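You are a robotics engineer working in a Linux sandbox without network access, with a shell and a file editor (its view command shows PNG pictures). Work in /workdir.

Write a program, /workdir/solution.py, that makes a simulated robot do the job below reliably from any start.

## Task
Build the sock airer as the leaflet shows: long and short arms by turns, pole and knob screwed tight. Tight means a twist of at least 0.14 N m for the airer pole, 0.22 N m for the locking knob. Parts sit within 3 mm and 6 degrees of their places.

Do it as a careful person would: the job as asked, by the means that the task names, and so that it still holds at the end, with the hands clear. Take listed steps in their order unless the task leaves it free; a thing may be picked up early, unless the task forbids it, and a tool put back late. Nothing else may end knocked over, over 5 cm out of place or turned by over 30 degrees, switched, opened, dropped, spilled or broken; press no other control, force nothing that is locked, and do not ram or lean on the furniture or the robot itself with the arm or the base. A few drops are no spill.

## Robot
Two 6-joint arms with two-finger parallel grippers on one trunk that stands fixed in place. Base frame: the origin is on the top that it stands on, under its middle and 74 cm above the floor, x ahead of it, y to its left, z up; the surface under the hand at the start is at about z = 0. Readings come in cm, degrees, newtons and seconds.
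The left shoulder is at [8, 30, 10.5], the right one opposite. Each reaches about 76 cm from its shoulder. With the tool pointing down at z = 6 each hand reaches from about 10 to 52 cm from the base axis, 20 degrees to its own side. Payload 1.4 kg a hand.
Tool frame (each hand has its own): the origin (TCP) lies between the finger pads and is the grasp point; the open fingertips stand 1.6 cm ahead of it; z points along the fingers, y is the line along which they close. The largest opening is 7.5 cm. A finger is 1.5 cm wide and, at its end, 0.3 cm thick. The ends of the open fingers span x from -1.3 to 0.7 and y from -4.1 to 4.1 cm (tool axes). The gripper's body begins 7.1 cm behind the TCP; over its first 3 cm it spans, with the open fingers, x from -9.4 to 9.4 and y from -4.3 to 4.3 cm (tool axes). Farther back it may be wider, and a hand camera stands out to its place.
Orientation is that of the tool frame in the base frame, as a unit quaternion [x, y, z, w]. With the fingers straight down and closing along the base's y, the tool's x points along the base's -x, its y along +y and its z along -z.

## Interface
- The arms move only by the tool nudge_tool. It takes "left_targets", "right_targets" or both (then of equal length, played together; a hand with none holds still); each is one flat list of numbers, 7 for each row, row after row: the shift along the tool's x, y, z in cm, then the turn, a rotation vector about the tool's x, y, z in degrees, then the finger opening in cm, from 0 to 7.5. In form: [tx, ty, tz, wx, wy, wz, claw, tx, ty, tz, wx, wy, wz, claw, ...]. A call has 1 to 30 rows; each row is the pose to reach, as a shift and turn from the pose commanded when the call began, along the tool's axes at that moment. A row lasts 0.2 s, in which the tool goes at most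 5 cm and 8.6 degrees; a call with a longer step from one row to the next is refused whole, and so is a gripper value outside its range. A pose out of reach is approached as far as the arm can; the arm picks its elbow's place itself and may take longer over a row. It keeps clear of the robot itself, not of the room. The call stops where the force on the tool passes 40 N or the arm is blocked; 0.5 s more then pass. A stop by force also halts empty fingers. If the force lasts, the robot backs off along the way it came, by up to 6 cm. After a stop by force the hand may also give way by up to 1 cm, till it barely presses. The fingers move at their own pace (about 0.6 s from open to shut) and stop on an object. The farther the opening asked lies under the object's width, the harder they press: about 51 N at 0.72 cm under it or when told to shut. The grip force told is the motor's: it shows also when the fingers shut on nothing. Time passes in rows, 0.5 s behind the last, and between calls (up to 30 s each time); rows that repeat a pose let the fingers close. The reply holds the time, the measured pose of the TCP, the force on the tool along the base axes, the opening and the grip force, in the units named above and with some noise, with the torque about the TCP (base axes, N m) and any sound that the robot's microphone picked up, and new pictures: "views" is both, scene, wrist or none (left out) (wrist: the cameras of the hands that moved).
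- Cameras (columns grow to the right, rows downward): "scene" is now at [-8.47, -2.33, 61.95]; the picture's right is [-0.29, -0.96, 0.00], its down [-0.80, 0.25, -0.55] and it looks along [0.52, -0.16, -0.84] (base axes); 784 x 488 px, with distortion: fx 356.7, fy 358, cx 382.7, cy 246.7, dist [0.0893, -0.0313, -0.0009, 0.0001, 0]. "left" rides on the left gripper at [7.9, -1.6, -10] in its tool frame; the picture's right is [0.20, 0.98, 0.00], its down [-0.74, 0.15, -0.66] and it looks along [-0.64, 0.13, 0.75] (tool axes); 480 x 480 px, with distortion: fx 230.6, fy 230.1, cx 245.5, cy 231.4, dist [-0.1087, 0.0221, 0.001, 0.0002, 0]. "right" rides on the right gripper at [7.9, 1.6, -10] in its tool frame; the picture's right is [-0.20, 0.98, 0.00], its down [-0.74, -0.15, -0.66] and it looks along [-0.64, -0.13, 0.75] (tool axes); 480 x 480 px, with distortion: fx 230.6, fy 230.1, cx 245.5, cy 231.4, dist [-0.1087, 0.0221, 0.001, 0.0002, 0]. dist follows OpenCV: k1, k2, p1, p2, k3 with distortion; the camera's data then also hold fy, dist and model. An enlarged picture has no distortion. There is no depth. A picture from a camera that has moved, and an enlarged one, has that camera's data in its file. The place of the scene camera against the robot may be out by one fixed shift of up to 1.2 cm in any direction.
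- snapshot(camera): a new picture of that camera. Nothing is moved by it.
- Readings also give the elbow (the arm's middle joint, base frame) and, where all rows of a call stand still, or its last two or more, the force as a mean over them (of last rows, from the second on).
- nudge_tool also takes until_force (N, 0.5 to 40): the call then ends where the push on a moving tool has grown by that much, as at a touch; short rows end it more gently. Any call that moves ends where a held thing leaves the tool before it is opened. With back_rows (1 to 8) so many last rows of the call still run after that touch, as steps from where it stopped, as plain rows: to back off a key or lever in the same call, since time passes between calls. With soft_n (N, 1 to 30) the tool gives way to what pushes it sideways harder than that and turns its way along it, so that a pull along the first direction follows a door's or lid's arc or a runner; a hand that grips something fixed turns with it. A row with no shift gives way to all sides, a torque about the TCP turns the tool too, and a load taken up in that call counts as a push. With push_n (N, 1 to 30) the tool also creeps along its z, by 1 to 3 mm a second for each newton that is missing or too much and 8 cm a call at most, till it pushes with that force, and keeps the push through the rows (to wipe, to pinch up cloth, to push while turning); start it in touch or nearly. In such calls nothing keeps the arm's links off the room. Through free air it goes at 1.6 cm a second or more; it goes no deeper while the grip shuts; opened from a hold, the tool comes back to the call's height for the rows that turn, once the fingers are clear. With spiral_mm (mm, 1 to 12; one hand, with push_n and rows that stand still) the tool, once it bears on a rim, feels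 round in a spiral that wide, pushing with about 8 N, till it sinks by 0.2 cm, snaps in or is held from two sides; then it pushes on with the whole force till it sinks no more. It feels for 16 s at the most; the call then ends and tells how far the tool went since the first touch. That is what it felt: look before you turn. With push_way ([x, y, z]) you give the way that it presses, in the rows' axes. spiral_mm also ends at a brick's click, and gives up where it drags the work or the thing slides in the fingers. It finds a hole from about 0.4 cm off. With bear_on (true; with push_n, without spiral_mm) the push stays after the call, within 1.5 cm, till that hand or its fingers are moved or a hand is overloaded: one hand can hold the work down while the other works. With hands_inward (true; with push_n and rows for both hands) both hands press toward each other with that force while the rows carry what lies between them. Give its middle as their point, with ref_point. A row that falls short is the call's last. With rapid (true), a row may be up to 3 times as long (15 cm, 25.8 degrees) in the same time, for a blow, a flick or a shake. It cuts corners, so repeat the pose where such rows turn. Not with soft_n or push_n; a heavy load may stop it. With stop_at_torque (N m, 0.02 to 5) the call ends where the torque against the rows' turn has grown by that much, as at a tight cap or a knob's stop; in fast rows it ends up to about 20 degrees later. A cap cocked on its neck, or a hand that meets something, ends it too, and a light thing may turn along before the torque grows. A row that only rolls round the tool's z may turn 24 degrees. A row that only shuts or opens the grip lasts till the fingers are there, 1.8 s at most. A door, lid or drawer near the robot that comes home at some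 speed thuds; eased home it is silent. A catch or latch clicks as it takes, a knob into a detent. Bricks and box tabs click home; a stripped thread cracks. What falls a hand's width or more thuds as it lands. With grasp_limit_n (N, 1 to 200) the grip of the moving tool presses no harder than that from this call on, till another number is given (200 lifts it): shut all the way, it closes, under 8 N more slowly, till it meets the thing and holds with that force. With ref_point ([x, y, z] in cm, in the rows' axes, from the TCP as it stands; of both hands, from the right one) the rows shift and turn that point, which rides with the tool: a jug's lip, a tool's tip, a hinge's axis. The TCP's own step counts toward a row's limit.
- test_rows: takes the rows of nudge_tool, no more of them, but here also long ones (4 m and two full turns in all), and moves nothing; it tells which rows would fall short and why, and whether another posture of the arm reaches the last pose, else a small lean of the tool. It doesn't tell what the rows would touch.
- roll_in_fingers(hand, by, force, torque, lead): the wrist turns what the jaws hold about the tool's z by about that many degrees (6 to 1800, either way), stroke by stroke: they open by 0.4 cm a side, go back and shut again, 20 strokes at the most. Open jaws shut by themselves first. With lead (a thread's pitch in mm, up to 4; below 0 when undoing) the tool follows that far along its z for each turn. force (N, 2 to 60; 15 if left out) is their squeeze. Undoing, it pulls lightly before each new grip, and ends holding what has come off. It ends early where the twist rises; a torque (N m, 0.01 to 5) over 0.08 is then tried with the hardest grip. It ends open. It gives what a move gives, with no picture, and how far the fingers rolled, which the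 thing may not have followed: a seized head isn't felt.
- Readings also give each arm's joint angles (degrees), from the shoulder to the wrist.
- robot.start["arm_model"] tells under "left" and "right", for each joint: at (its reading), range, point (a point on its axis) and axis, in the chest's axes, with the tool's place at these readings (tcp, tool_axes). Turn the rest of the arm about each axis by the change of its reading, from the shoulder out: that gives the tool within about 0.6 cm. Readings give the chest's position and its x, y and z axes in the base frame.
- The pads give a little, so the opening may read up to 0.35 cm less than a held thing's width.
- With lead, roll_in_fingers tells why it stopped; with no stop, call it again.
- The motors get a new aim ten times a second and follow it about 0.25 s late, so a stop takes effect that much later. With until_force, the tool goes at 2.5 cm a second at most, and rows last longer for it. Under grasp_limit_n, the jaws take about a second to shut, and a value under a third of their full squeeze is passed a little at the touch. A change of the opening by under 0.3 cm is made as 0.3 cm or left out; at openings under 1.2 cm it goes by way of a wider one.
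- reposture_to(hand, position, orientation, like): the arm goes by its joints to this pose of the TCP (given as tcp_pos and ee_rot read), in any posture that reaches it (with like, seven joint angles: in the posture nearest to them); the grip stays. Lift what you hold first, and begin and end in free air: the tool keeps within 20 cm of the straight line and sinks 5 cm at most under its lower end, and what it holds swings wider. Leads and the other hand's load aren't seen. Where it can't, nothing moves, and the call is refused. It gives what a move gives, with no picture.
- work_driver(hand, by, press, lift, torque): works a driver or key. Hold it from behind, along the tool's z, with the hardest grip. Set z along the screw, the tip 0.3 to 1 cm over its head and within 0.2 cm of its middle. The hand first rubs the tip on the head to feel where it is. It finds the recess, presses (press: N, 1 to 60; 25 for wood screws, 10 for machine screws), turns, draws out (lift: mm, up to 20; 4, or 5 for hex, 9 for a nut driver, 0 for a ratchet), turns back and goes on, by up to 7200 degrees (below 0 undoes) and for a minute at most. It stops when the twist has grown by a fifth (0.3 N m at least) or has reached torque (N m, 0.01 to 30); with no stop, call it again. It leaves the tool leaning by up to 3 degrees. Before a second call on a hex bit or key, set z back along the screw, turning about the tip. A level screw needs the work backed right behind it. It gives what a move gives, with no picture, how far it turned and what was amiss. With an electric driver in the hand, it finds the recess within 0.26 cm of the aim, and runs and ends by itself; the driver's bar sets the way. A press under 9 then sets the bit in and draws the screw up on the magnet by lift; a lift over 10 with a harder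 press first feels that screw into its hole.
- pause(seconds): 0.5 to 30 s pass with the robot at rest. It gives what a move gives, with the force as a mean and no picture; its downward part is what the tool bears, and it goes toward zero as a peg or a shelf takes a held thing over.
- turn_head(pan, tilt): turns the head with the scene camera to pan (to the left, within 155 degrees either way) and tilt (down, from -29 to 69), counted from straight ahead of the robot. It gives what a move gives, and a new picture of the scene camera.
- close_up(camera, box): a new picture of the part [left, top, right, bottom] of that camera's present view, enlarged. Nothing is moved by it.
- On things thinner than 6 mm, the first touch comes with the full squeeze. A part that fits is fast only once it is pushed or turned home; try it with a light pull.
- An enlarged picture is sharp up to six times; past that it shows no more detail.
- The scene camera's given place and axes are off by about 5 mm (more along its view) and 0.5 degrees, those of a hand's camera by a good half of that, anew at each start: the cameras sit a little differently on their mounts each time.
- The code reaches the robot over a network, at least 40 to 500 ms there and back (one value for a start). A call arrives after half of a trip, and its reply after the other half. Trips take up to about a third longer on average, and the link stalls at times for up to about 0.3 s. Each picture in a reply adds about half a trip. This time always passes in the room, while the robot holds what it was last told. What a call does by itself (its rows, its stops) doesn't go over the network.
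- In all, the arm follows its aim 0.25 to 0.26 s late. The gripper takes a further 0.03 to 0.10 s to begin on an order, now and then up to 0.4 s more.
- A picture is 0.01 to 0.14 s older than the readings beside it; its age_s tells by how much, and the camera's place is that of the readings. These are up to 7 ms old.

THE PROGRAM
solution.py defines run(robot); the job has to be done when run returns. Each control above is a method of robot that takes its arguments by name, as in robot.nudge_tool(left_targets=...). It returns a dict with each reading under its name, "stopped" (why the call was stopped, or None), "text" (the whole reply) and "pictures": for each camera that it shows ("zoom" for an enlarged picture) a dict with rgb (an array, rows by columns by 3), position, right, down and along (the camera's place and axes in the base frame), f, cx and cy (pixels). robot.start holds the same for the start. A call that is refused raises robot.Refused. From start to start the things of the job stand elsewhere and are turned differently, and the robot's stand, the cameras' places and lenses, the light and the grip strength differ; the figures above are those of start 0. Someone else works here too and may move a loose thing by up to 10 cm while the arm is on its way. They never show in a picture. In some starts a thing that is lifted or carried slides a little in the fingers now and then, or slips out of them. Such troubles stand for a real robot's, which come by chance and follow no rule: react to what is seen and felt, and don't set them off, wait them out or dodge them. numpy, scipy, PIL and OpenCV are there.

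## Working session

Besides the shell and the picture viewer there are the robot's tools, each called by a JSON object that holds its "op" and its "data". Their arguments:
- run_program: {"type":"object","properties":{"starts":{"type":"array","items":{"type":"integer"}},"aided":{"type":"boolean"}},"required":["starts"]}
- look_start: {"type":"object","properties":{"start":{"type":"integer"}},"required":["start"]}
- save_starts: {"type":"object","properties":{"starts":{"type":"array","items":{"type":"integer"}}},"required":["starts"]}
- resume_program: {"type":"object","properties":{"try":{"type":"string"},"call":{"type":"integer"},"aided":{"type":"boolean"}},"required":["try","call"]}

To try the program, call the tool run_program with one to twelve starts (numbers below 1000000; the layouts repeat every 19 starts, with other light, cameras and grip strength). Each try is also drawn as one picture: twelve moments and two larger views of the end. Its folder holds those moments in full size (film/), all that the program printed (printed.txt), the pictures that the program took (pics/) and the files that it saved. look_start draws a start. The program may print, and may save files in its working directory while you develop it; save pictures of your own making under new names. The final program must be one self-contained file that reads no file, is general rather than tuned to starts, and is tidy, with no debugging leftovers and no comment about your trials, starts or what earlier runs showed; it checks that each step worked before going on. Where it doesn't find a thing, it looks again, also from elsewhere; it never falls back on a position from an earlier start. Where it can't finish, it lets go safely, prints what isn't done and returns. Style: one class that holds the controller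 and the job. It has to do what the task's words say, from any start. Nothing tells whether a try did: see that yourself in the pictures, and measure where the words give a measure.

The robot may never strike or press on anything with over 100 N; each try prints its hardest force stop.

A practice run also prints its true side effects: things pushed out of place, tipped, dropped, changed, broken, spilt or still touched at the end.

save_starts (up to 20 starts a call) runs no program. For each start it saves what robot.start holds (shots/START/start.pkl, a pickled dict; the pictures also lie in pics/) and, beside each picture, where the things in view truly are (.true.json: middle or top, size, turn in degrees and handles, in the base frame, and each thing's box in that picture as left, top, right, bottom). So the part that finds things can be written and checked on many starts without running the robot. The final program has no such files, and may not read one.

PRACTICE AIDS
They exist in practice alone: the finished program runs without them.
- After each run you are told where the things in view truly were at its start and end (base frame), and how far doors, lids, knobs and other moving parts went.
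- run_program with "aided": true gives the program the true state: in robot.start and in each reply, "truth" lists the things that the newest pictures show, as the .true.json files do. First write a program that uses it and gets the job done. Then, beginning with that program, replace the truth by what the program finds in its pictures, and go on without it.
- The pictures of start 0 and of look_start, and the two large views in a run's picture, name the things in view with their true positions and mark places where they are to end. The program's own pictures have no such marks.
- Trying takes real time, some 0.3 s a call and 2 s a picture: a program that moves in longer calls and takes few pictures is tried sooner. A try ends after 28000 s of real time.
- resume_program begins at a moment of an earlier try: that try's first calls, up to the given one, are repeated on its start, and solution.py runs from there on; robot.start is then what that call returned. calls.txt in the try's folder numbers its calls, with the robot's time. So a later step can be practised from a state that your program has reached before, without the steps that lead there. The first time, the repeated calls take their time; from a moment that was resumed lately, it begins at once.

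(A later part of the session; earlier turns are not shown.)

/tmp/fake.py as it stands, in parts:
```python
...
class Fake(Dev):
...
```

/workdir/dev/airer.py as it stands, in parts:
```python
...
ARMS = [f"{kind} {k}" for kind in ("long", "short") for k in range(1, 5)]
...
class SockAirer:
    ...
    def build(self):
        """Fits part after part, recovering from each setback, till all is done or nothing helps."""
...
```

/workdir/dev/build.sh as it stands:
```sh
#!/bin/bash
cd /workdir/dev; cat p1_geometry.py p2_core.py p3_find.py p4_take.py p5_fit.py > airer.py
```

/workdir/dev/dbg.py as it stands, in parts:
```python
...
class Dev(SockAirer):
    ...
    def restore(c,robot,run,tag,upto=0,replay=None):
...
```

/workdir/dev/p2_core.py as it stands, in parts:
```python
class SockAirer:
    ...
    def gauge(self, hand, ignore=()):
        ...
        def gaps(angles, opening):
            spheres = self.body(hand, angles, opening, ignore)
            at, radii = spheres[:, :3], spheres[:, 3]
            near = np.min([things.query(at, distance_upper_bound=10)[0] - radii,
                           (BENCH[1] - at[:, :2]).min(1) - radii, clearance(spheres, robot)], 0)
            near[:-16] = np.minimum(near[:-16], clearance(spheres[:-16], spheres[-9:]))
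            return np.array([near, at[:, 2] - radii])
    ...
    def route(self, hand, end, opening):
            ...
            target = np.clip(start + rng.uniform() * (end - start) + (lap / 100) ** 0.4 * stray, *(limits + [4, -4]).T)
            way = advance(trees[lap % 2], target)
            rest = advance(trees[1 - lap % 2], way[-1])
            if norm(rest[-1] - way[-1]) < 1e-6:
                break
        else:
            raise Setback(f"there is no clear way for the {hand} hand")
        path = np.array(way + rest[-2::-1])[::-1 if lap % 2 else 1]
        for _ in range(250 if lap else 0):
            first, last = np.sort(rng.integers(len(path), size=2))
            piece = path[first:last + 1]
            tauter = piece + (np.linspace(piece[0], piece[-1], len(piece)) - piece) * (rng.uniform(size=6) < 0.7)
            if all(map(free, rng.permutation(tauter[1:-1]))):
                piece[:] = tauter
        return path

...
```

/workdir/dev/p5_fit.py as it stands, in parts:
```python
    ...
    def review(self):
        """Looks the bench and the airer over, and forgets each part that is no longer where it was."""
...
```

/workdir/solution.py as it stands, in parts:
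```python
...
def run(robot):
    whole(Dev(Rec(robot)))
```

```bash
cd /workdir; cat dev/p5_fit.py dev/dbg.py
```

```text
    # ------------------------------------------------------------ fitting

    def reach_line(self):
        """The heading in which the right arm reaches to the airer."""
        return self.bearing("right", self.where("foot")[:3, 3])

    def over(self, name, height):
        """The tool's pose that holds the part this far over its seat."""
        base = self.where(HANDLING[kind_of(name)].base)
        return base @ shift(z=height) @ self.seats[name] @ self.relation("right", name)[0]

    def offset(self, name):
        """How far the part's tip is from where it belongs, in the seat's axes."""
        how = HANDLING[kind_of(name)]
        return apply(inv(self.seats[name]) @ self.relation(name, how.base)[0], how.tip) - how.tip

    def mounted(self):
        return [name for name, part in self.parts.items() if part.parent not in (None, *HANDS)]

    def watch(self, name, cameras=("right", "scene")):
        """Looks at a part and its place together."""
        how = HANDLING[kind_of(name)]
        points = [apply(self.where(name), how.tip), apply(self.where(how.base) @ self.seats[name], how.tip)]
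        if name in ARMS:
            points.append(apply(self.where(name), (2, 0, 0)))
        if self.parts[name].parent == "right":
            self.loosen(name, [0.002, 0.02, 0.002, 0.05, 0.01, 0.05], self.pads("right", name))
        self.loosen("foot", sigmas(0, 0, 0.03, 0))
        for loose in set(self.mounted()) - set(THREADS):
            self.loosen(loose, sigmas(0.5, 1.0 * bool(self.parts[loose].shape.period), 0.02, 0.01))
        names = list(dict.fromkeys([name, how.base, *self.mounted()]))
        seen = [len(self.look(camera, names, points, margin=3.5)) > 1 for camera in cameras]
        self.note_state("watch", name, how.base)
        if not any(seen):
            raise Setback(f"the {name} and its place don't look as they should")

    def creep(self, name, low):
        """Lowers the held part in short steps, keeping its tip over its place against the joints' friction."""
        for _ in range(8):
            miss = self.offset(name)
            if miss[2] < low + 0.06 and norm(miss[:2]) < 0.055:
                break
            here, goal = self.where("right"), self.over(name, max(miss[2] - 0.2, low))
            self.move("right", between(shift(z=goal[2, 3] - here[2, 3]) @ here, goal, 0.6))

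    def start_in(self, name):
        """Brings the held part over its place and lowers it till it is in by half a centimetre."""
        how = HANDLING[kind_of(name)]
        self.travel("right", self.over(name, how.clear))
        self.check_hold("right", name)
        if not self.ready(name):
            raise Setback(f"the {name} has slid too far in the fingers")
        self.watch(name, ["right"])
        for _ in range(5):
            self.move("right", self.over(name, how.rim + 0.6), speed=1.0)
            self.watch(name)
            self.creep(name, how.rim + 0.1)
            self.note_state("crept", name, how.base)
            self.move("right", shift(z=how.rim - 0.55 - self.offset(name)[2]) @ self.where("right"), speed=0.3)
            self.watch(name)
            if self.offset(name)[2] < how.rim - 0.2:
                return
        raise Setback(f"the {name} doesn't go in")

    def push_home(self, name):
        base = HANDLING[kind_of(name)].base
        for _ in range(4):
            self.move("right", self.over(name, -0.12), speed=0.6)
            self.watch(name)
            if self.offset(name)[2] < 0.1:
                return self.put(name, base, self.relation(name, base)[0], sigmas(0.5, 1, 0.02, 0.05))
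        raise Setback(f"the {name} doesn't go home")

    def twist(self):
        """The torque against the right hand's clockwise turn round the airer's axis, in N m."""
        lever = (self.where("right") - self.where("pole"))[:3, 3] / 100
        return self.now["right_wrist_torque"][2] + np.cross(lever, self.now["right_contact_force"])[2]

    def screw_grip(self, name, turned):
        """The tool's pose on a part on its thread, turned from the line of reach."""
        how = HANDLING[name]
        return (tool_pose(apply(self.where(name), how.point), self.reach_line() + turned, how.tilts[0])
                @ shift(z=-how.depth))

    def stroke(self, name, degrees, **options):
        """Turns the gripped part clockwise, following its thread."""
        lead, start = THREADS[name][0] / 360, self.where("right")
        stopped = self.move("right", *arc(start, self.where("pole"), -degrees, -lead * degrees), spin=8.0, **options)
        turned = wrap(tool_yaw(start) - tool_yaw(self.where("right")))
        self.parts[name].pose = self.parts[name].pose @ upright((0, 0, -lead * turned), -turned)
        return stopped

    def regrip(self, name, force):
        grip, here = self.screw_grip(name, HANDLING[name].aside), self.where("right")
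        self.move("right", *arc(here, self.where("pole"), wrap(tool_yaw(grip) - tool_yaw(here)))[:-1], grip, spin=8.0)
        if abs(self.set_grip("right", 0, force) - HANDLING[name].width) > 0.4:
            raise Setback(f"the right hand missed the {name}")

    def tighten(self, name, friction):
        """Turns on in short steps till the twist is well over what counts as tight. Tells whether it got there.
        No stop is used for this, as the arm springs back from one and would undo the turn."""
        tight, twists = THREADS[name][1], [0.0]
        for _ in range(28):
            self.stroke(name, 2.5)
            twists.append(self.twist() - friction)
            if np.mean(twists[-3:]) > 1.9 * tight or np.sum(np.array(twists) > 1.4 * tight) > 8:
                break
        print(f"The {name} took a twist of {np.mean(twists[-3:]):.2f} N m.")
        self.note_state(f"twists {np.round(twists, 2)} friction {friction:.2f}", name, HANDLING[name].base)
        return np.mean(twists[-3:]) > 1.3 * tight

    def screw(self, name):
        """Turns the part down its thread, stroke by stroke, and tightens it on its seat."""
        how, stop, frictions = HANDLING[name], 0.22, []
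        if self.parts[name].parent == "right":
            self.put(name, how.base, self.seats[name] @ shift(z=self.offset(name)[2]), sigmas(0.1, 0, 0.01, 0.05))
        else:
            self.arms["right"].hold = self.holds[name][0]
            self.travel("right", self.away("right", self.screw_grip(name, 0), 5), how.gape)
            self.watch(name)
            self.move("right", self.screw_grip(name, 0), speed=1.0)
            self.regrip(name, 35)
        for count in range(70):
            stopped = self.stroke(name, 2 * how.aside, stop_at_torque=stop)
            self.note_state(f"stroke {self.twist():.2f}", name, how.base)
            if not stopped:
                frictions.append(self.twist())
            self.set_grip("right", how.width + 1.2)
            if stopped or count % 10 == 0:
                self.loosen(name, sigmas(0, 13 * (name == "knob"), 0, 0.1))
                self.watch(name, ["right"])
            self.regrip(name, 35)
            if stopped and self.offset(name)[2] < 0.25:
                if self.tighten(name, np.median(frictions or [0.1])):
                    return
                self.set_grip("right", how.width + 1.2)
                self.regrip(name, 35)
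            stop = min(stop + 0.03 * stopped, 0.4)
        raise Setback(f"the {name} doesn't come tight")

    def pocket(self, name):
        """The seat of the next free pocket for this arm, and how far it lies to the left of where it is wanted."""
        taken = {round(heading(self.seats[n]) / 45) % 8: kind_of(n) for n in self.mounted() if n in ARMS}
        wanted = self.reach_line() + ARM.aside - heading(self.where("hub"))
        ahead = {k: (45 * k - wanted + 35) % 360 - 35 for k in range(8) if k not in taken
                 and all((k - j) % 2 == (kind != kind_of(name)) for j, kind in taken.items())}
        k = min(ahead, key=ahead.get)
        return turn("z", 45 * k) @ shift(ARM_ROOT, 0, ARM.seat), ahead[k]

    def swing(self, degrees):
        """Turns the hub clockwise by an arm that lies loosely between the fingers."""
        self.set_grip("right", 1.5)
        self.move("right", *arc(self.where("right"), self.where("hub"), -degrees - 6 * np.sign(degrees)))
        self.parts["hub"].pose = self.parts["hub"].pose @ turn("z", -degrees)
        self.loosen("hub", sigmas(0, 3, 0, 0))

    def turn_hub(self, degrees):
        """Comes back to whichever arm on the hub is handiest, and turns the hub clockwise by it."""
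        hub, hold = self.where("hub"), self.holds["long"][0]
        gaps, options = self.gauge("right", ignore=("hub", *ARMS)), []
        for name, yaw in product(set(self.mounted()) & set(ARMS), (0, 180)):
            grasp = tool_pose((6, 0, -0.6), yaw, 30) @ shift(z=-hold.depth)
            ends = [hub @ turn("z", -t * degrees) @ self.seats[name] @ grasp for t in (0, 1.1)]
            options.append((min(self.ease("right", end, gaps, hold.gape) for end in ends) - yaw / 900, name, grasp))
        _, name, grasp = max(options, key=lambda option: option[0])
        self.arms["right"].hold = hold
        self.travel("right", self.away("right", self.where(name) @ grasp, 5), hold.gape)
        self.watch(name)
        self.move("right", self.where(name) @ grasp, speed=1.0)
        self.swing(degrees)
        self.withdraw("right", 5)
        self.watch(name)

    def seated(self, name):
        """Whether the part is on its seat, or on its thread on the way there."""
        offset, slack = self.offset(name), HANDLING[name].rim if name in THREADS.keys() - self.done else 0
        return norm(offset[:2]) < 0.25 and abs(offset[2]) < 0.25 + slack and lean(self.where(name)) < 4.5

    def mount(self, name):
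        """Fits one part, and sees that it stays on its seat with the hand off it."""
        how = HANDLING[kind_of(name)]
        if name not in self.mounted():
            self.seats.pop(name, None)
            while name in ARMS and self.pocket(name)[1] > 25:
                if self.held("right"):
                    self.put_away("right")
                self.turn_hub(np.clip(wrap(self.pocket(name)[1]), -45, 45))
            self.fetch(name)
            facing = tool_yaw(self.where(how.base) @ self.relation("right", name)[0])
            self.seats[name] = (self.pocket(name)[0] if name in ARMS
                                else upright((0, 0, how.seat), self.reach_line() + how.aside - facing))
            self.start_in(name)
            if name not in THREADS:
                self.push_home(name)
            following = [arm for arm in ARMS if arm not in self.mounted()]
            if name in ARMS and following and self.pocket(following[0])[1] > 15:
                self.swing(min(self.pocket(following[0])[1], 95))
        if name in THREADS:
            self.screw(name)
        self.withdraw("right", 5)
        self.loosen(name, sigmas(0.5, 0, 0.02, 0.1))
        self.watch(name)
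        if not self.seated(name):
            raise Setback(f"the {name} doesn't sit right")
        self.done.add(name)

    # ------------------------------------------------------------ the job as a whole

    def retreat(self, hand):
        """Lifts a held part out of its place, or opens an empty hand and draws it back from things."""
        name, here, hold = self.held(hand), self.where(hand), self.arms[hand].hold
        if name in self.seats and norm(self.offset(name)[:2]) < 1.5:
            rise = HANDLING[kind_of(name)].clear - self.offset(name)[2]
            self.move(hand, shift(z=max(rise, 0)) @ here, speed=1.0)
        elif hold and not name:
            self.set_grip(hand, hold.gape)
            gaps = self.gauge(hand)
            ways = [here, self.away(hand, here, back=5), self.away(hand, here, up=4)]
            self.move(hand, max(ways, key=lambda way: min(gaps(self.inverse(hand, way)[0], hold.gape).min(), 3)))

    def review(self):
        """Looks the bench and the airer over, and forgets each part that is no longer where it was."""
        for hand in HANDS:
            self.park(hand)
        self.face()
        if not self.spot("foot", "scene", [sigmas(0, 0, 0.2, 0), sigmas(0, 0, 5, 0)]):
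            raise Setback("the foot isn't where it was")
        if self.done & set(ARMS):
            self.read_hub()
        for name in ORDER:
            part = self.parts.get(name)
            pinned = name in THREADS or "cover" in self.done and name != "cover" or name == "hub" and self.done & set(ARMS)
            if not part or part.parent in HANDS or name in self.done and pinned:
                continue
            spin = 13 if part.shape.period == 45 else 1
            if not self.spot(name, "scene", [sigmas(1, spin, 0.2, 0.6 if part.parent else 0.1)], need=0.62):
                del self.parts[name]
            elif part.parent and not self.seated(name):
                self.put(name, None, self.where(name), sigmas(2, 2, 0.3, 0.3))
            if name not in self.mounted():
                self.done.discard(name)
            elif name not in THREADS:
                self.done.add(name)

    def recover(self):
        """Gets back to a known state after a setback. A part that has dropped may have fallen into its place."""
        for hand in HANDS:
            name = self.held(hand)
            if name and not self.grips(hand):
                del self.parts[name]
                if name in self.seats:
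                    self.put(name, HANDLING[kind_of(name)].base, self.seats[name] @ shift(z=0.5 * (name in THREADS)))
        for hand in sorted(HANDS, key=lambda hand: self.held(hand) is not None):
            self.retreat(hand)
            if self.held(hand):
                try:
                    self.check_hold(hand, self.held(hand))
                except Setback:
                    self.put_away(hand)
        self.review()

    def build(self):
        """Fits part after part, recovering from each setback, till all is done or nothing helps."""
        setbacks, troubled = 0, False
        while len(self.done) < len(ORDER) and setbacks < 10:
            try:
                if "foot" not in self.parts:
                    self.survey()
                elif troubled:
                    self.recover()
                troubled = False
                name = next(name for name in ORDER if name not in self.done)
                self.mount(name)
                print(f"The {name} is fitted.")
                setbacks = 0
            except (Setback, self.robot.Refused) as setback:
                print(f"Setback: {setback}.")
                setbacks, troubled = setbacks + 1, True

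    def finish(self):
        """Lets go of everything, takes the hands clear and tells how the job stands."""
        for hand in HANDS:
            with suppress(Setback, self.robot.Refused):
                self.retreat(hand)
                if self.held(hand):
                    self.put_away(hand)
                self.park(hand)
        missing = [name for name in ORDER if name not in self.done or not self.seated(name)]
        print("Not fitted: " + ", ".join(missing) + "." if missing else "The airer is built.")

    def note_state(self, *what):
        pass
import os,json,pickle,traceback,sys
from airer import *
import rec
from rec import Rec
np.set_printoptions(linewidth=200,suppress=True)
class Dev(SockAirer):
    out='ov'; logf=None
    def log(s,*a):
        if s.robot.robot is None: print(*a); return
        if Dev.logf is None: Dev.logf=open('dev.txt','w')
        print(*a,file=Dev.logf,flush=True)
    def note(s,camera,picture,shares,surprise):
        n=s.robot.n
        if getattr(s,'quiet',0): return
        s.log(f'[{n}] fit {camera} x{picture["f"]/s.lenses[camera]["f"]:.1f}',' '.join(f'{k.replace(" ","")}:{v:.2f}' for k,v in shares.items() if v or k==next(iter(shares))),f'sur {surprise:.1f}')
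        if s.robot.robot is not None and n<=s.robot.upto: return
        im=picture['rgb'][:,:,::-1].copy()
        for k,name in enumerate(shares):
            pts,_=s.edges_of(name,camera,picture)
            for a in project(picture,apply(s.relation(name,camera+' camera')[0],pts)): cv2.circle(im,(int(a[0]*16),int(a[1]*16)),10,[(0,0,255),(0,255,0),(0,255,255)][min(k,2)],-1,cv2.LINE_AA,4)
        os.makedirs(s.out,exist_ok=True); f=f'{s.out}/{n:04d}.jpg'
        if getattr(s,'lastn',None)==n: s.k+=1; f=f'{s.out}/{n:04d}_{s.k}.jpg'
        else: s.k=0
        s.lastn=n; cv2.imwrite(f,im)
    def note_state(s,tag,name,rel):
        seat=s.seats.get(name) if rel else None
        h=rel if rel in HANDS else s.parts[name].parent if s.parts[name].parent in HANDS else 'right'; r=s.now
        m,g=s.relation(name,rel); sd=np.sqrt(np.diag(g@s.cov@g.T))
        if rel in HANDS:
            hold=s.arms[rel].hold; d=to_step(inv(hold.pose)@inv(m)); txt=f'{rel} dev {d[3:].round(2)} {np.degrees(d[:3]).round(1)}'
        elif seat is not None: txt=f'off {s.offset(name).round(2)} {np.degrees(to_step(inv(seat)@m)[:3]).round(1)}'
        else: txt=f'at {m[:3,3].round(2)}'
        s.log(f'[{s.robot.n}] {tag} {name} {txt} sd {sd[3:].max():.2f} F{r[h+"_contact_force"]} Tz {r[h+"_wrist_torque"][2]} o{r[h+"_opening"]} g{r[h+"_grip_force"]}',r['stopped'] or '',*[l for l in r['text'].split('\n') if 'sound' in l or 'hear' in l])
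    def show(s,name,rel=None):
        m,g=s.relation(name,rel); st=to_step(m); sd=np.sqrt(np.diag(g@s.cov@g.T))
        s.log(f'   {name}@{rel}',st[3:].round(2),np.degrees(st[:3]).round(1),'sd',sd[3:].round(3),np.degrees(sd[:3]).round(2))
    def truth(s,*names):
        for t in s.robot.snapshot(camera='scene').get('truth') or []:
            if any(n in t['name'] for n in names): s.log('   TRUE',t['name'],t['centre'],t['yaw'],t['tilt'],t['foot_top_z'])
    def checkpoint(s,tag):
        s.log(f'== checkpoint {tag} call {s.robot.n} t={s.now["time_s"]}')
        if s.robot.robot is None: return
        d={k:v for k,v in s.__dict__.items() if k not in('robot','shapes','holds')}; d=dict(d,parts={n:SimpleNamespace(**{k:v for k,v in vars(p).items() if k!='shape'}) for n,p in s.parts.items()})
        pickle.dump((s.robot.n,d),open(f'ck_{tag.replace(" ","")}.pkl','wb'))
    @classmethod
    def restore(c,robot,run,tag,upto=0,replay=None):
        n,d=pickle.load(open(rec.folder(run)+f'/ck_{tag.replace(" ","")}.pkl','rb'))
        s=c.__new__(c); s.__dict__.update(d); s.shapes=make_shapes(); s.holds={k:make_holds(k) for k in HANDLING}
        if not hasattr(s,'done'):
            s.done={n for n in s.parts if s.parts[n].parent not in (None,*HANDS)}
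            for a in s.arms.values(): a.hold=None
        for hand,arm in s.arms.items():
            arm.unfolded = s.unfold(hand, arm.tool); arm.senses = np.sign(wrap(s.unfold(hand, s.forward(hand, arm.zero + 5)[0]) - arm.unfolded))
        for k,p in s.parts.items(): p.shape=s.shapes[kind_of(k)]
        s.robot=Rec(robot,(replay or run) if upto else None,upto,n); return s
    def mount(s,name):
        s.checkpoint(name); s.cur=name; return super().mount(name)
    def pick(s,hand,name,hold):
        s.log(f'-- pick {name} {hand} from {s.parts[name].parent}',s.desc(name),'hold',hold.pose[:3,3].round(1),f'tilt {180-lean(hold.pose):.0f}','proper'*hold.proper); return super().pick(hand,name,hold)
    def desc(s,name):
        m=s.where(name); return f'mid {apply(m,s.parts[name].shape.middle).round(1)} lean {lean(m):.0f} low {lowest(s.parts[name].shape,m):.1f} x {m[:3,0].round(2)}'
    def identify(s,name,fallen,camera,picture):
        ok=super().identify(name,fallen,camera,picture)
        if fallen: s.log(f'-- identify {name} {camera}:',s.desc(name) if ok else None)
        return ok
    def weigh(s,name,guess,camera,picture):
        s.quiet=True; r=super().weigh(name,guess,camera,picture); s.quiet=False
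        if r[0]>getattr(s,'bestev',{}).get(s.robot.n,0):
            s.bestev={s.robot.n:r[0]}; b=s.belief(); s.believe(tuple(copy(x) for x in r[1])); s.note(camera,picture,{name:r[0]},guess.rest); s.believe(b)
        return r
    def recover(s):
        s.log('== RECOVER',s.why); s.checkpoint(f'rec{s.robot.n}'); super().recover()
        if s.robot.start.get('truth') is not None:
            for t in s.robot.snapshot(camera='scene').get('truth') or []:
                if 'leaf' not in t['name'] and (t['tilt'] and t['tilt']>4 or kind_of(getattr(s,'cur','pole')) in t['name'] and (s.cur not in ARMS or t['foot_top_z'][0]<1 or 1.3<t['foot_top_z'][0]<16.4)): s.log('   TRUE',t['name'],t['centre'],t['yaw'],t['tilt'],t['foot_top_z'])
        s.log('   missing',[n for n in ORDER if n not in s.parts],'done',len(s.done))
    hazard=0; drops=0
    def play(s,hand,postures,grip=None,**o):
        name=s.held(hand)
        if name and s.hazard and s.drops>0 and len(postures)>2 and s.grips(hand) and not s.grips(OTHER[hand]):
            k=int(s.rng.exponential(1/s.hazard*(s.bias.get(kind_of(name),1))))+1
            if k<len(postures):
                s.drops-=1; super().play(hand,postures[:k]); s.log(f'!! INJECT drop {name}',s.desc(name)); s.set_grip(hand,min(OPEN,s.arms[hand].hold.width+1.5))
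                raise Setback('injected drop')
        return super().play(hand,postures,grip,**o)
    why=''
_init=Setback.__init__
def _i(e,*a): Dev.why=a[0]; _init(e,*a)
Setback.__init__=_i
def whole(s,drops=0,hazard=1/60,seed=None,bias={}):
    import time,builtins; t=time.time(); c=time.process_time()
    s.drops,s.hazard,s.bias=drops,hazard,bias; s.rng=np.random.default_rng(seed if seed is not None else abs(hash(os.getcwd()))%99999)
    import airer
    def pr(*a):
        s.log('PRINT',*a)
        if 'is fitted' not in a[0]: builtins.print(*(x[:110] for x in a))
    airer.print=pr
    try: s.build(); s.finish()
    except Exception:
        print(traceback.format_exc()[-700:]); s.log(traceback.format_exc())
    s.checkpoint('end'); print(f'real {time.time()-t:.0f} cpu {time.process_time()-c:.0f}')
```

```bash
cd /workdir; cat dev/rec.py; cat /tmp/fake.py; cat /tmp/fall.py; cat solution.py; ls /tmp/*.py
```

```text
"""development only: record replies / replay them. log = {n: (name,kw,reply|refusal,picture files)}"""
import pickle,os,cv2,numpy as np,copy,glob
class Refused(Exception): pass
def strip(r):
    r=dict(r)
    if 'pictures' in r: r['pictures']={c:{k:v for k,v in p.items() if k!='rgb'} for c,p in r['pictures'].items()}
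    return r
class Rec:
    def __init__(s,robot,replay=None,upto=0,n=0):
        s.robot=robot; s.Refused=robot.Refused if robot else Refused
        s.old=load(replay) if replay else None; s.upto=upto; s.n=n
        s.f=open('log.pkl','wb') if robot else None
        if n: return
        if s.old: s.start=fill(s.old[0]); s.put(s.old[0])
        else: s.start=robot.start; s.put(s.entry('start',{},robot.start))
    def entry(s,name,kw,r):
        files={}
        for c,p in (r.get('pictures') or {}).items():
            os.makedirs('img',exist_ok=True)
            files[c]=os.path.abspath(f'img/{s.n:04d}_{c}.png'); cv2.imwrite(files[c],p['rgb'][:,:,::-1],[cv2.IMWRITE_PNG_COMPRESSION,1])
        return (name,kw,strip(r),files)
    def put(s,e):
        if s.f: pickle.dump((s.n,e),s.f); s.f.flush()
    def __getattr__(s,name):
        def call(**kw):
            s.n+=1
            if s.old and s.n<=s.upto:
                if s.n not in s.old: raise SystemExit('log ends')
                e=s.old[s.n]
                if e[0]!=name: raise SystemExit(f'replay diverges at {s.n}: {name} vs {e[0]}')
                s.put(e)
                if isinstance(e[2],str): raise s.Refused(e[2])
                return fill(e)
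            if s.robot is None: raise SystemExit('replay done')
            try: r=getattr(s.robot,name)(**kw)
            except s.Refused as x:
                s.put((name,kw,str(x),{})); raise
            s.put(s.entry(name,kw,r)); return r
        return call
def folder(run): return glob.glob(f'/workdir/runs/{int(run):03d}_*' if isinstance(run,int) else f'/workdir/runs/{run}')[0]
def load(run):
    L={}
    with open(folder(run)+'/log.pkl','rb') as f:
        while True:
            try: e=pickle.load(f)
            except EOFError: return L
            if len(e)==2: L[e[0]]=e[1]
            else: L[len(L)]=e
def fill(e):
    r=copy.deepcopy(e[2])
    for c,f in e[3].items(): r['pictures'][c]['rgb']=cv2.imread(f)[:,:,::-1].copy()
    return r
"""kinematic dry run: no pictures, looks always succeed"""
import sys,time; sys.path.insert(0,'/workdir/dev')
from dbg import *
class Fake(Dev):
    verbose=False
    def look(s,camera,names,*a,**k): return dict.fromkeys(names,1.0)
    def log(s,*a):
        if s.verbose and a[0].startswith('--'): print(*a)
    def note_state(s,*a): pass
    def checkpoint(s,*a): pass
    def play(s,hand,postures,grip=None,**o):
        arm=s.arms[hand]; prev=s.forward(hand,arm.angles)[0]
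        for a in postures:
            m=s.forward(hand,a)[0]; st=to_step(inv(prev)@m); prev=m
            if norm(st[3:])>5 or np.degrees(norm(st[:3]))>8.6: print('ROW TOO LONG',norm(st[3:]),np.degrees(norm(st[:3])))
            s.minroom=min(getattr(s,'minroom',99),(a-arm.limits[:,0]).min(),(arm.limits[:,1]-a).min())
            if s.held(hand): s.top=max(getattr(s,'top',0),m[2,3]); s.carry=getattr(s,'carry',0)+1
        arm.angles=np.array(postures[-1]); arm.read=prev; s.rows=getattr(s,'rows',0)+len(postures)
        return 'stop_at_torque' in o and s.offset(s.cur)[2]<0.03
    def twist(s): return 0.1 if s.offset(s.cur)[2]>0.02 else 0.7
    def set_grip(s,hand,opening,force=None):
        s.arms[hand].grip=opening; s.now[hand+'_opening']=opening or s.arms[hand].hold.width; s.now[hand+'_grip_force']=0 if opening else 40; return s.now[hand+'_opening']
    def mount(s,name):
        s.cur=name; t=time.time(); s.minroom=99; s.rows=s.top=s.carry=0; SockAirer.mount(s,name); print(f'{name}: {time.time()-t:.1f}s rows {s.rows}/{s.carry} room {s.minroom:.0f} top {s.top:.0f}',end=' | ')
    def recover(s): raise SystemExit(s.why)
    def build(s):
        for n in ORDER: s.mount(n)
if __name__=='__main__':
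    import airer; airer.print=lambda *a:None
    for r in ('020_start0','020_start5','020_start13'):
        s=Fake.restore(None,r,'pole'); s.verbose=False; s.build(); print()
import sys; sys.path.insert(0,'/tmp')
from fake import *
import airer,copy as cp,collections; airer.print=lambda *a:None
def trial(name,run,tag,n,seed=0,verbose=False):
    rng=np.random.default_rng(seed); s0=Fake.restore(None,run,tag); s0.put('board',None,upright((48,-48,0)))
    for h in HANDS: s0.park(h)
    kind=kind_of(name); shape=s0.shapes[kind]; src=s0.where(name)[:2,3]; foot=s0.where('foot')[:2,3]
    things=cKDTree(np.vstack([apply(s0.where(k),p.shape.cloud) for k,p in s0.parts.items() if k!=name]))
    res=collections.Counter(); t0=time.time()
    for i in range(n):
        while True:
            t=rng.uniform(); at=src+t*(foot-src)+rng.normal(size=2)*6; r=rng.integers(len(tumbles(kind)))
            if kind in ARM_LENGTH and rng.uniform()<.8: r=rng.integers(2)
            P=upright((*at,0),rng.uniform(0,360))@laid(shape,tumbles(kind)[r])
            if things.query(apply(P,shape.cloud))[0].min()>0.5: break
        s=cp.copy(s0); s.believe(s0.belief()); s.arms={h:cp.copy(a) for h,a in s0.arms.items()}; s.now=dict(s0.now); s.put(name,None,P); s.verbose=verbose; s.cur=name
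        seq=[]; pick=s.pick; s.pick=lambda h,nm,ho:(seq.append(h[0].upper() if s.parts[nm].parent else h[0]),pick(h,nm,ho))
        s.find=lambda *a: (_ for _ in ()).throw(Setback('put away'))
        try: s.fetch(name); res[''.join(seq)]+=1
        except Setback as e: res['FAIL']+=1; print('   fail',name,'rest',r,'rel',(at-foot).round(0),'x',P[:2,0].round(1),'z',P[:2,2].round(1),''.join(seq),e)
    print(name,dict(res),f'{(time.time()-t0)/n:.1f}s each',flush=True)
if __name__=='__main__':
    for a in sys.argv[1:]:
        name=a.replace('_',' '); trial(name,'020_start0',name,16)
import sys; sys.path.insert(0,'/workdir/dev')
from dbg import *
def run(robot):
    whole(Dev(Rec(robot)))
/tmp/a.py
/tmp/det.py
/tmp/fake.py
/tmp/fall.py
/tmp/fitting.py
/tmp/sv.py
```

```bash
cd /workdir; dev/build.sh; cat > /tmp/prof.py <<'E'
import sys; sys.path.insert(0,'/tmp')
from fake import *
import airer,cProfile,pstats; airer.print=lambda *a:None
s=Fake.restore(None,'020_start0','pole')
cProfile.run('s.build()','/tmp/prof.out'); print()
pstats.Stats('/tmp/prof.out').sort_stats('tottime').print_stats(12)
E
OMP_NUM_THREADS=1 python3 /tmp/prof.py 2>&1 | tail -25
```

```text
pole: 6.7s rows 576/35 room 16 top 19 | hub: 10.6s rows 190/62 room 14 top 27 | long 1: 7.2s rows 82/37 room 8 top 24 | long 2: 6.5s rows 80/35 room 8 top 24 | long 3: 6.4s rows 78/34 room 8 top 24 | long 4: 4.5s rows 71/34 room 9 top 24 | short 1: 3.3s rows 83/40 room 8 top 24 | short 2: 3.8s rows 80/39 room 8 top 27 | short 3: 5.0s rows 83/40 room 8 top 27 | short 4: 5.5s rows 71/41 room 9 top 25 | cover: 2.8s rows 63/34 room 10 top 27 | knob: 4.5s rows 737/30 room 4 top 27 | 
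Sun Jan  3 08:05:29 2027    /tmp/prof.out

         35447979 function calls (35160039 primitive calls) in 67.045 seconds

   Ordered by: internal time
   List reduced from 356 to 12 due to restriction <12>

   ncalls  tottime  percall  cumtime  percall filename:lineno(function)
    78824   35.864    0.000   61.751    0.001 /workdir/dev/airer.py:917(gaps)
    85136    3.009    0.000    8.785    0.000 /workdir/dev/airer.py:593(forward)
   602361    2.656    0.000    2.656    0.000 {Rodrigues}
  1025543    1.890    0.000    1.890    0.000 {method 'reduce' of 'numpy.ufunc' objects}
   714611    1.813    0.000    1.953    0.000 /workdir/dev/airer.py:109(apply)
   157976    1.396    0.000    1.396    0.000 {built-in method scipy.spatial._distance_pybind.cdist_euclidean}
    78852    0.949    0.000   20.763    0.000 /workdir/dev/airer.py:897(body)
    84967    0.747    0.000    3.142    0.000 /workdir/dev/airer.py:304(gripper_spheres)
   157976    0.721    0.000    3.259    0.000 /workdir/dev/airer.py:318(clearance)
```

```bash
cd /workdir; python3 - <<'E'
import re
p='dev/p2_core.py'; s=open(p).read()
s=s.replace("things.query(at, distance_upper_bound=10)[0]","things.query(at, distance_upper_bound=7.5)[0]")
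s=s.replace("for _ in range(250 if lap else 0):","for _ in range(160 if lap else 0):")
s=s.replace("if all(map(free, rng.permutation(tauter[1:-1]))):","if all(map(free, rng.permutation(tauter[1:-1]))):")
open(p,'w').write(s)
p='dev/p5_fit.py'; s=open(p).read()
s=s.replace('''                print(f"The {name} is fitted.")
''','''                print(f"The {name} is fitted.")
                if name in ARMS and self.done >= set(ARMS):
                    self.review()
''')
open(p,'w').write(s)
E
dev/build.sh; OMP_NUM_THREADS=1 timeout 500 python3 /tmp/fake.py 2>&1 | tail; df -h /workdir | tail -1; du -sh runs/020_start8; free -m; env | grep -i thread
```

```text
pole: 3.1s rows 576/35 room 16 top 19 | hub: 5.3s rows 190/62 room 14 top 27 | long 1: 3.6s rows 82/37 room 8 top 24 | long 2: 3.2s rows 80/35 room 8 top 24 | long 3: 3.1s rows 79/35 room 8 top 24 | long 4: 2.3s rows 71/34 room 9 top 24 | short 1: 1.9s rows 83/40 room 8 top 25 | short 2: 1.8s rows 80/39 room 8 top 27 | short 3: 2.5s rows 83/40 room 8 top 27 | short 4: 2.5s rows 71/41 room 9 top 25 | cover: 1.4s rows 63/34 room 10 top 27 | knob: 2.3s rows 738/31 room 4 top 27 | 
pole: 3.2s rows 576/36 room 10 top 19 | hub: 2.3s rows 74/45 room 4 top 28 | long 1: 3.0s rows 77/35 room 9 top 24 | long 2: 3.0s rows 82/36 room 9 top 24 | long 3: 2.4s rows 77/34 room 9 top 24 | long 4: 2.6s rows 78/37 room 9 top 24 | short 1: 2.0s rows 82/39 room 9 top 25 | short 2: 1.9s rows 84/40 room 9 top 26 | short 3: 2.0s rows 85/41 room 9 top 26 | short 4: 2.5s rows 71/41 room 9 top 25 | cover: 1.2s rows 63/35 room 11 top 27 | knob: 1.5s rows 734/30 room 4 top 27 | 
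pole: 1.7s rows 576/35 room 16 top 19 | hub: 2.4s rows 78/45 room 17 top 27 | long 1: 3.1s rows 82/37 room 11 top 24 | long 2: 2.4s rows 81/36 room 8 top 25 | long 3: 2.3s rows 76/33 room 8 top 24 | long 4: 2.6s rows 73/35 room 9 top 24 | short 1: 1.8s rows 85/40 room 8 top 27 | short 2: 2.1s rows 86/41 room 8 top 27 | short 3: 1.6s rows 80/39 room 8 top 27 | short 4: 1.8s rows 68/40 room 9 top 25 | cover: 1.2s rows 65/35 room 14 top 28 | replay done
/dev/vda        252G  2.7G   79G   4% /
195M	runs/020_start8
               total        used        free      shared  buff/cache   available
Mem:            3984         350        3620          13         240        3634
Swap:              0           0           0
```

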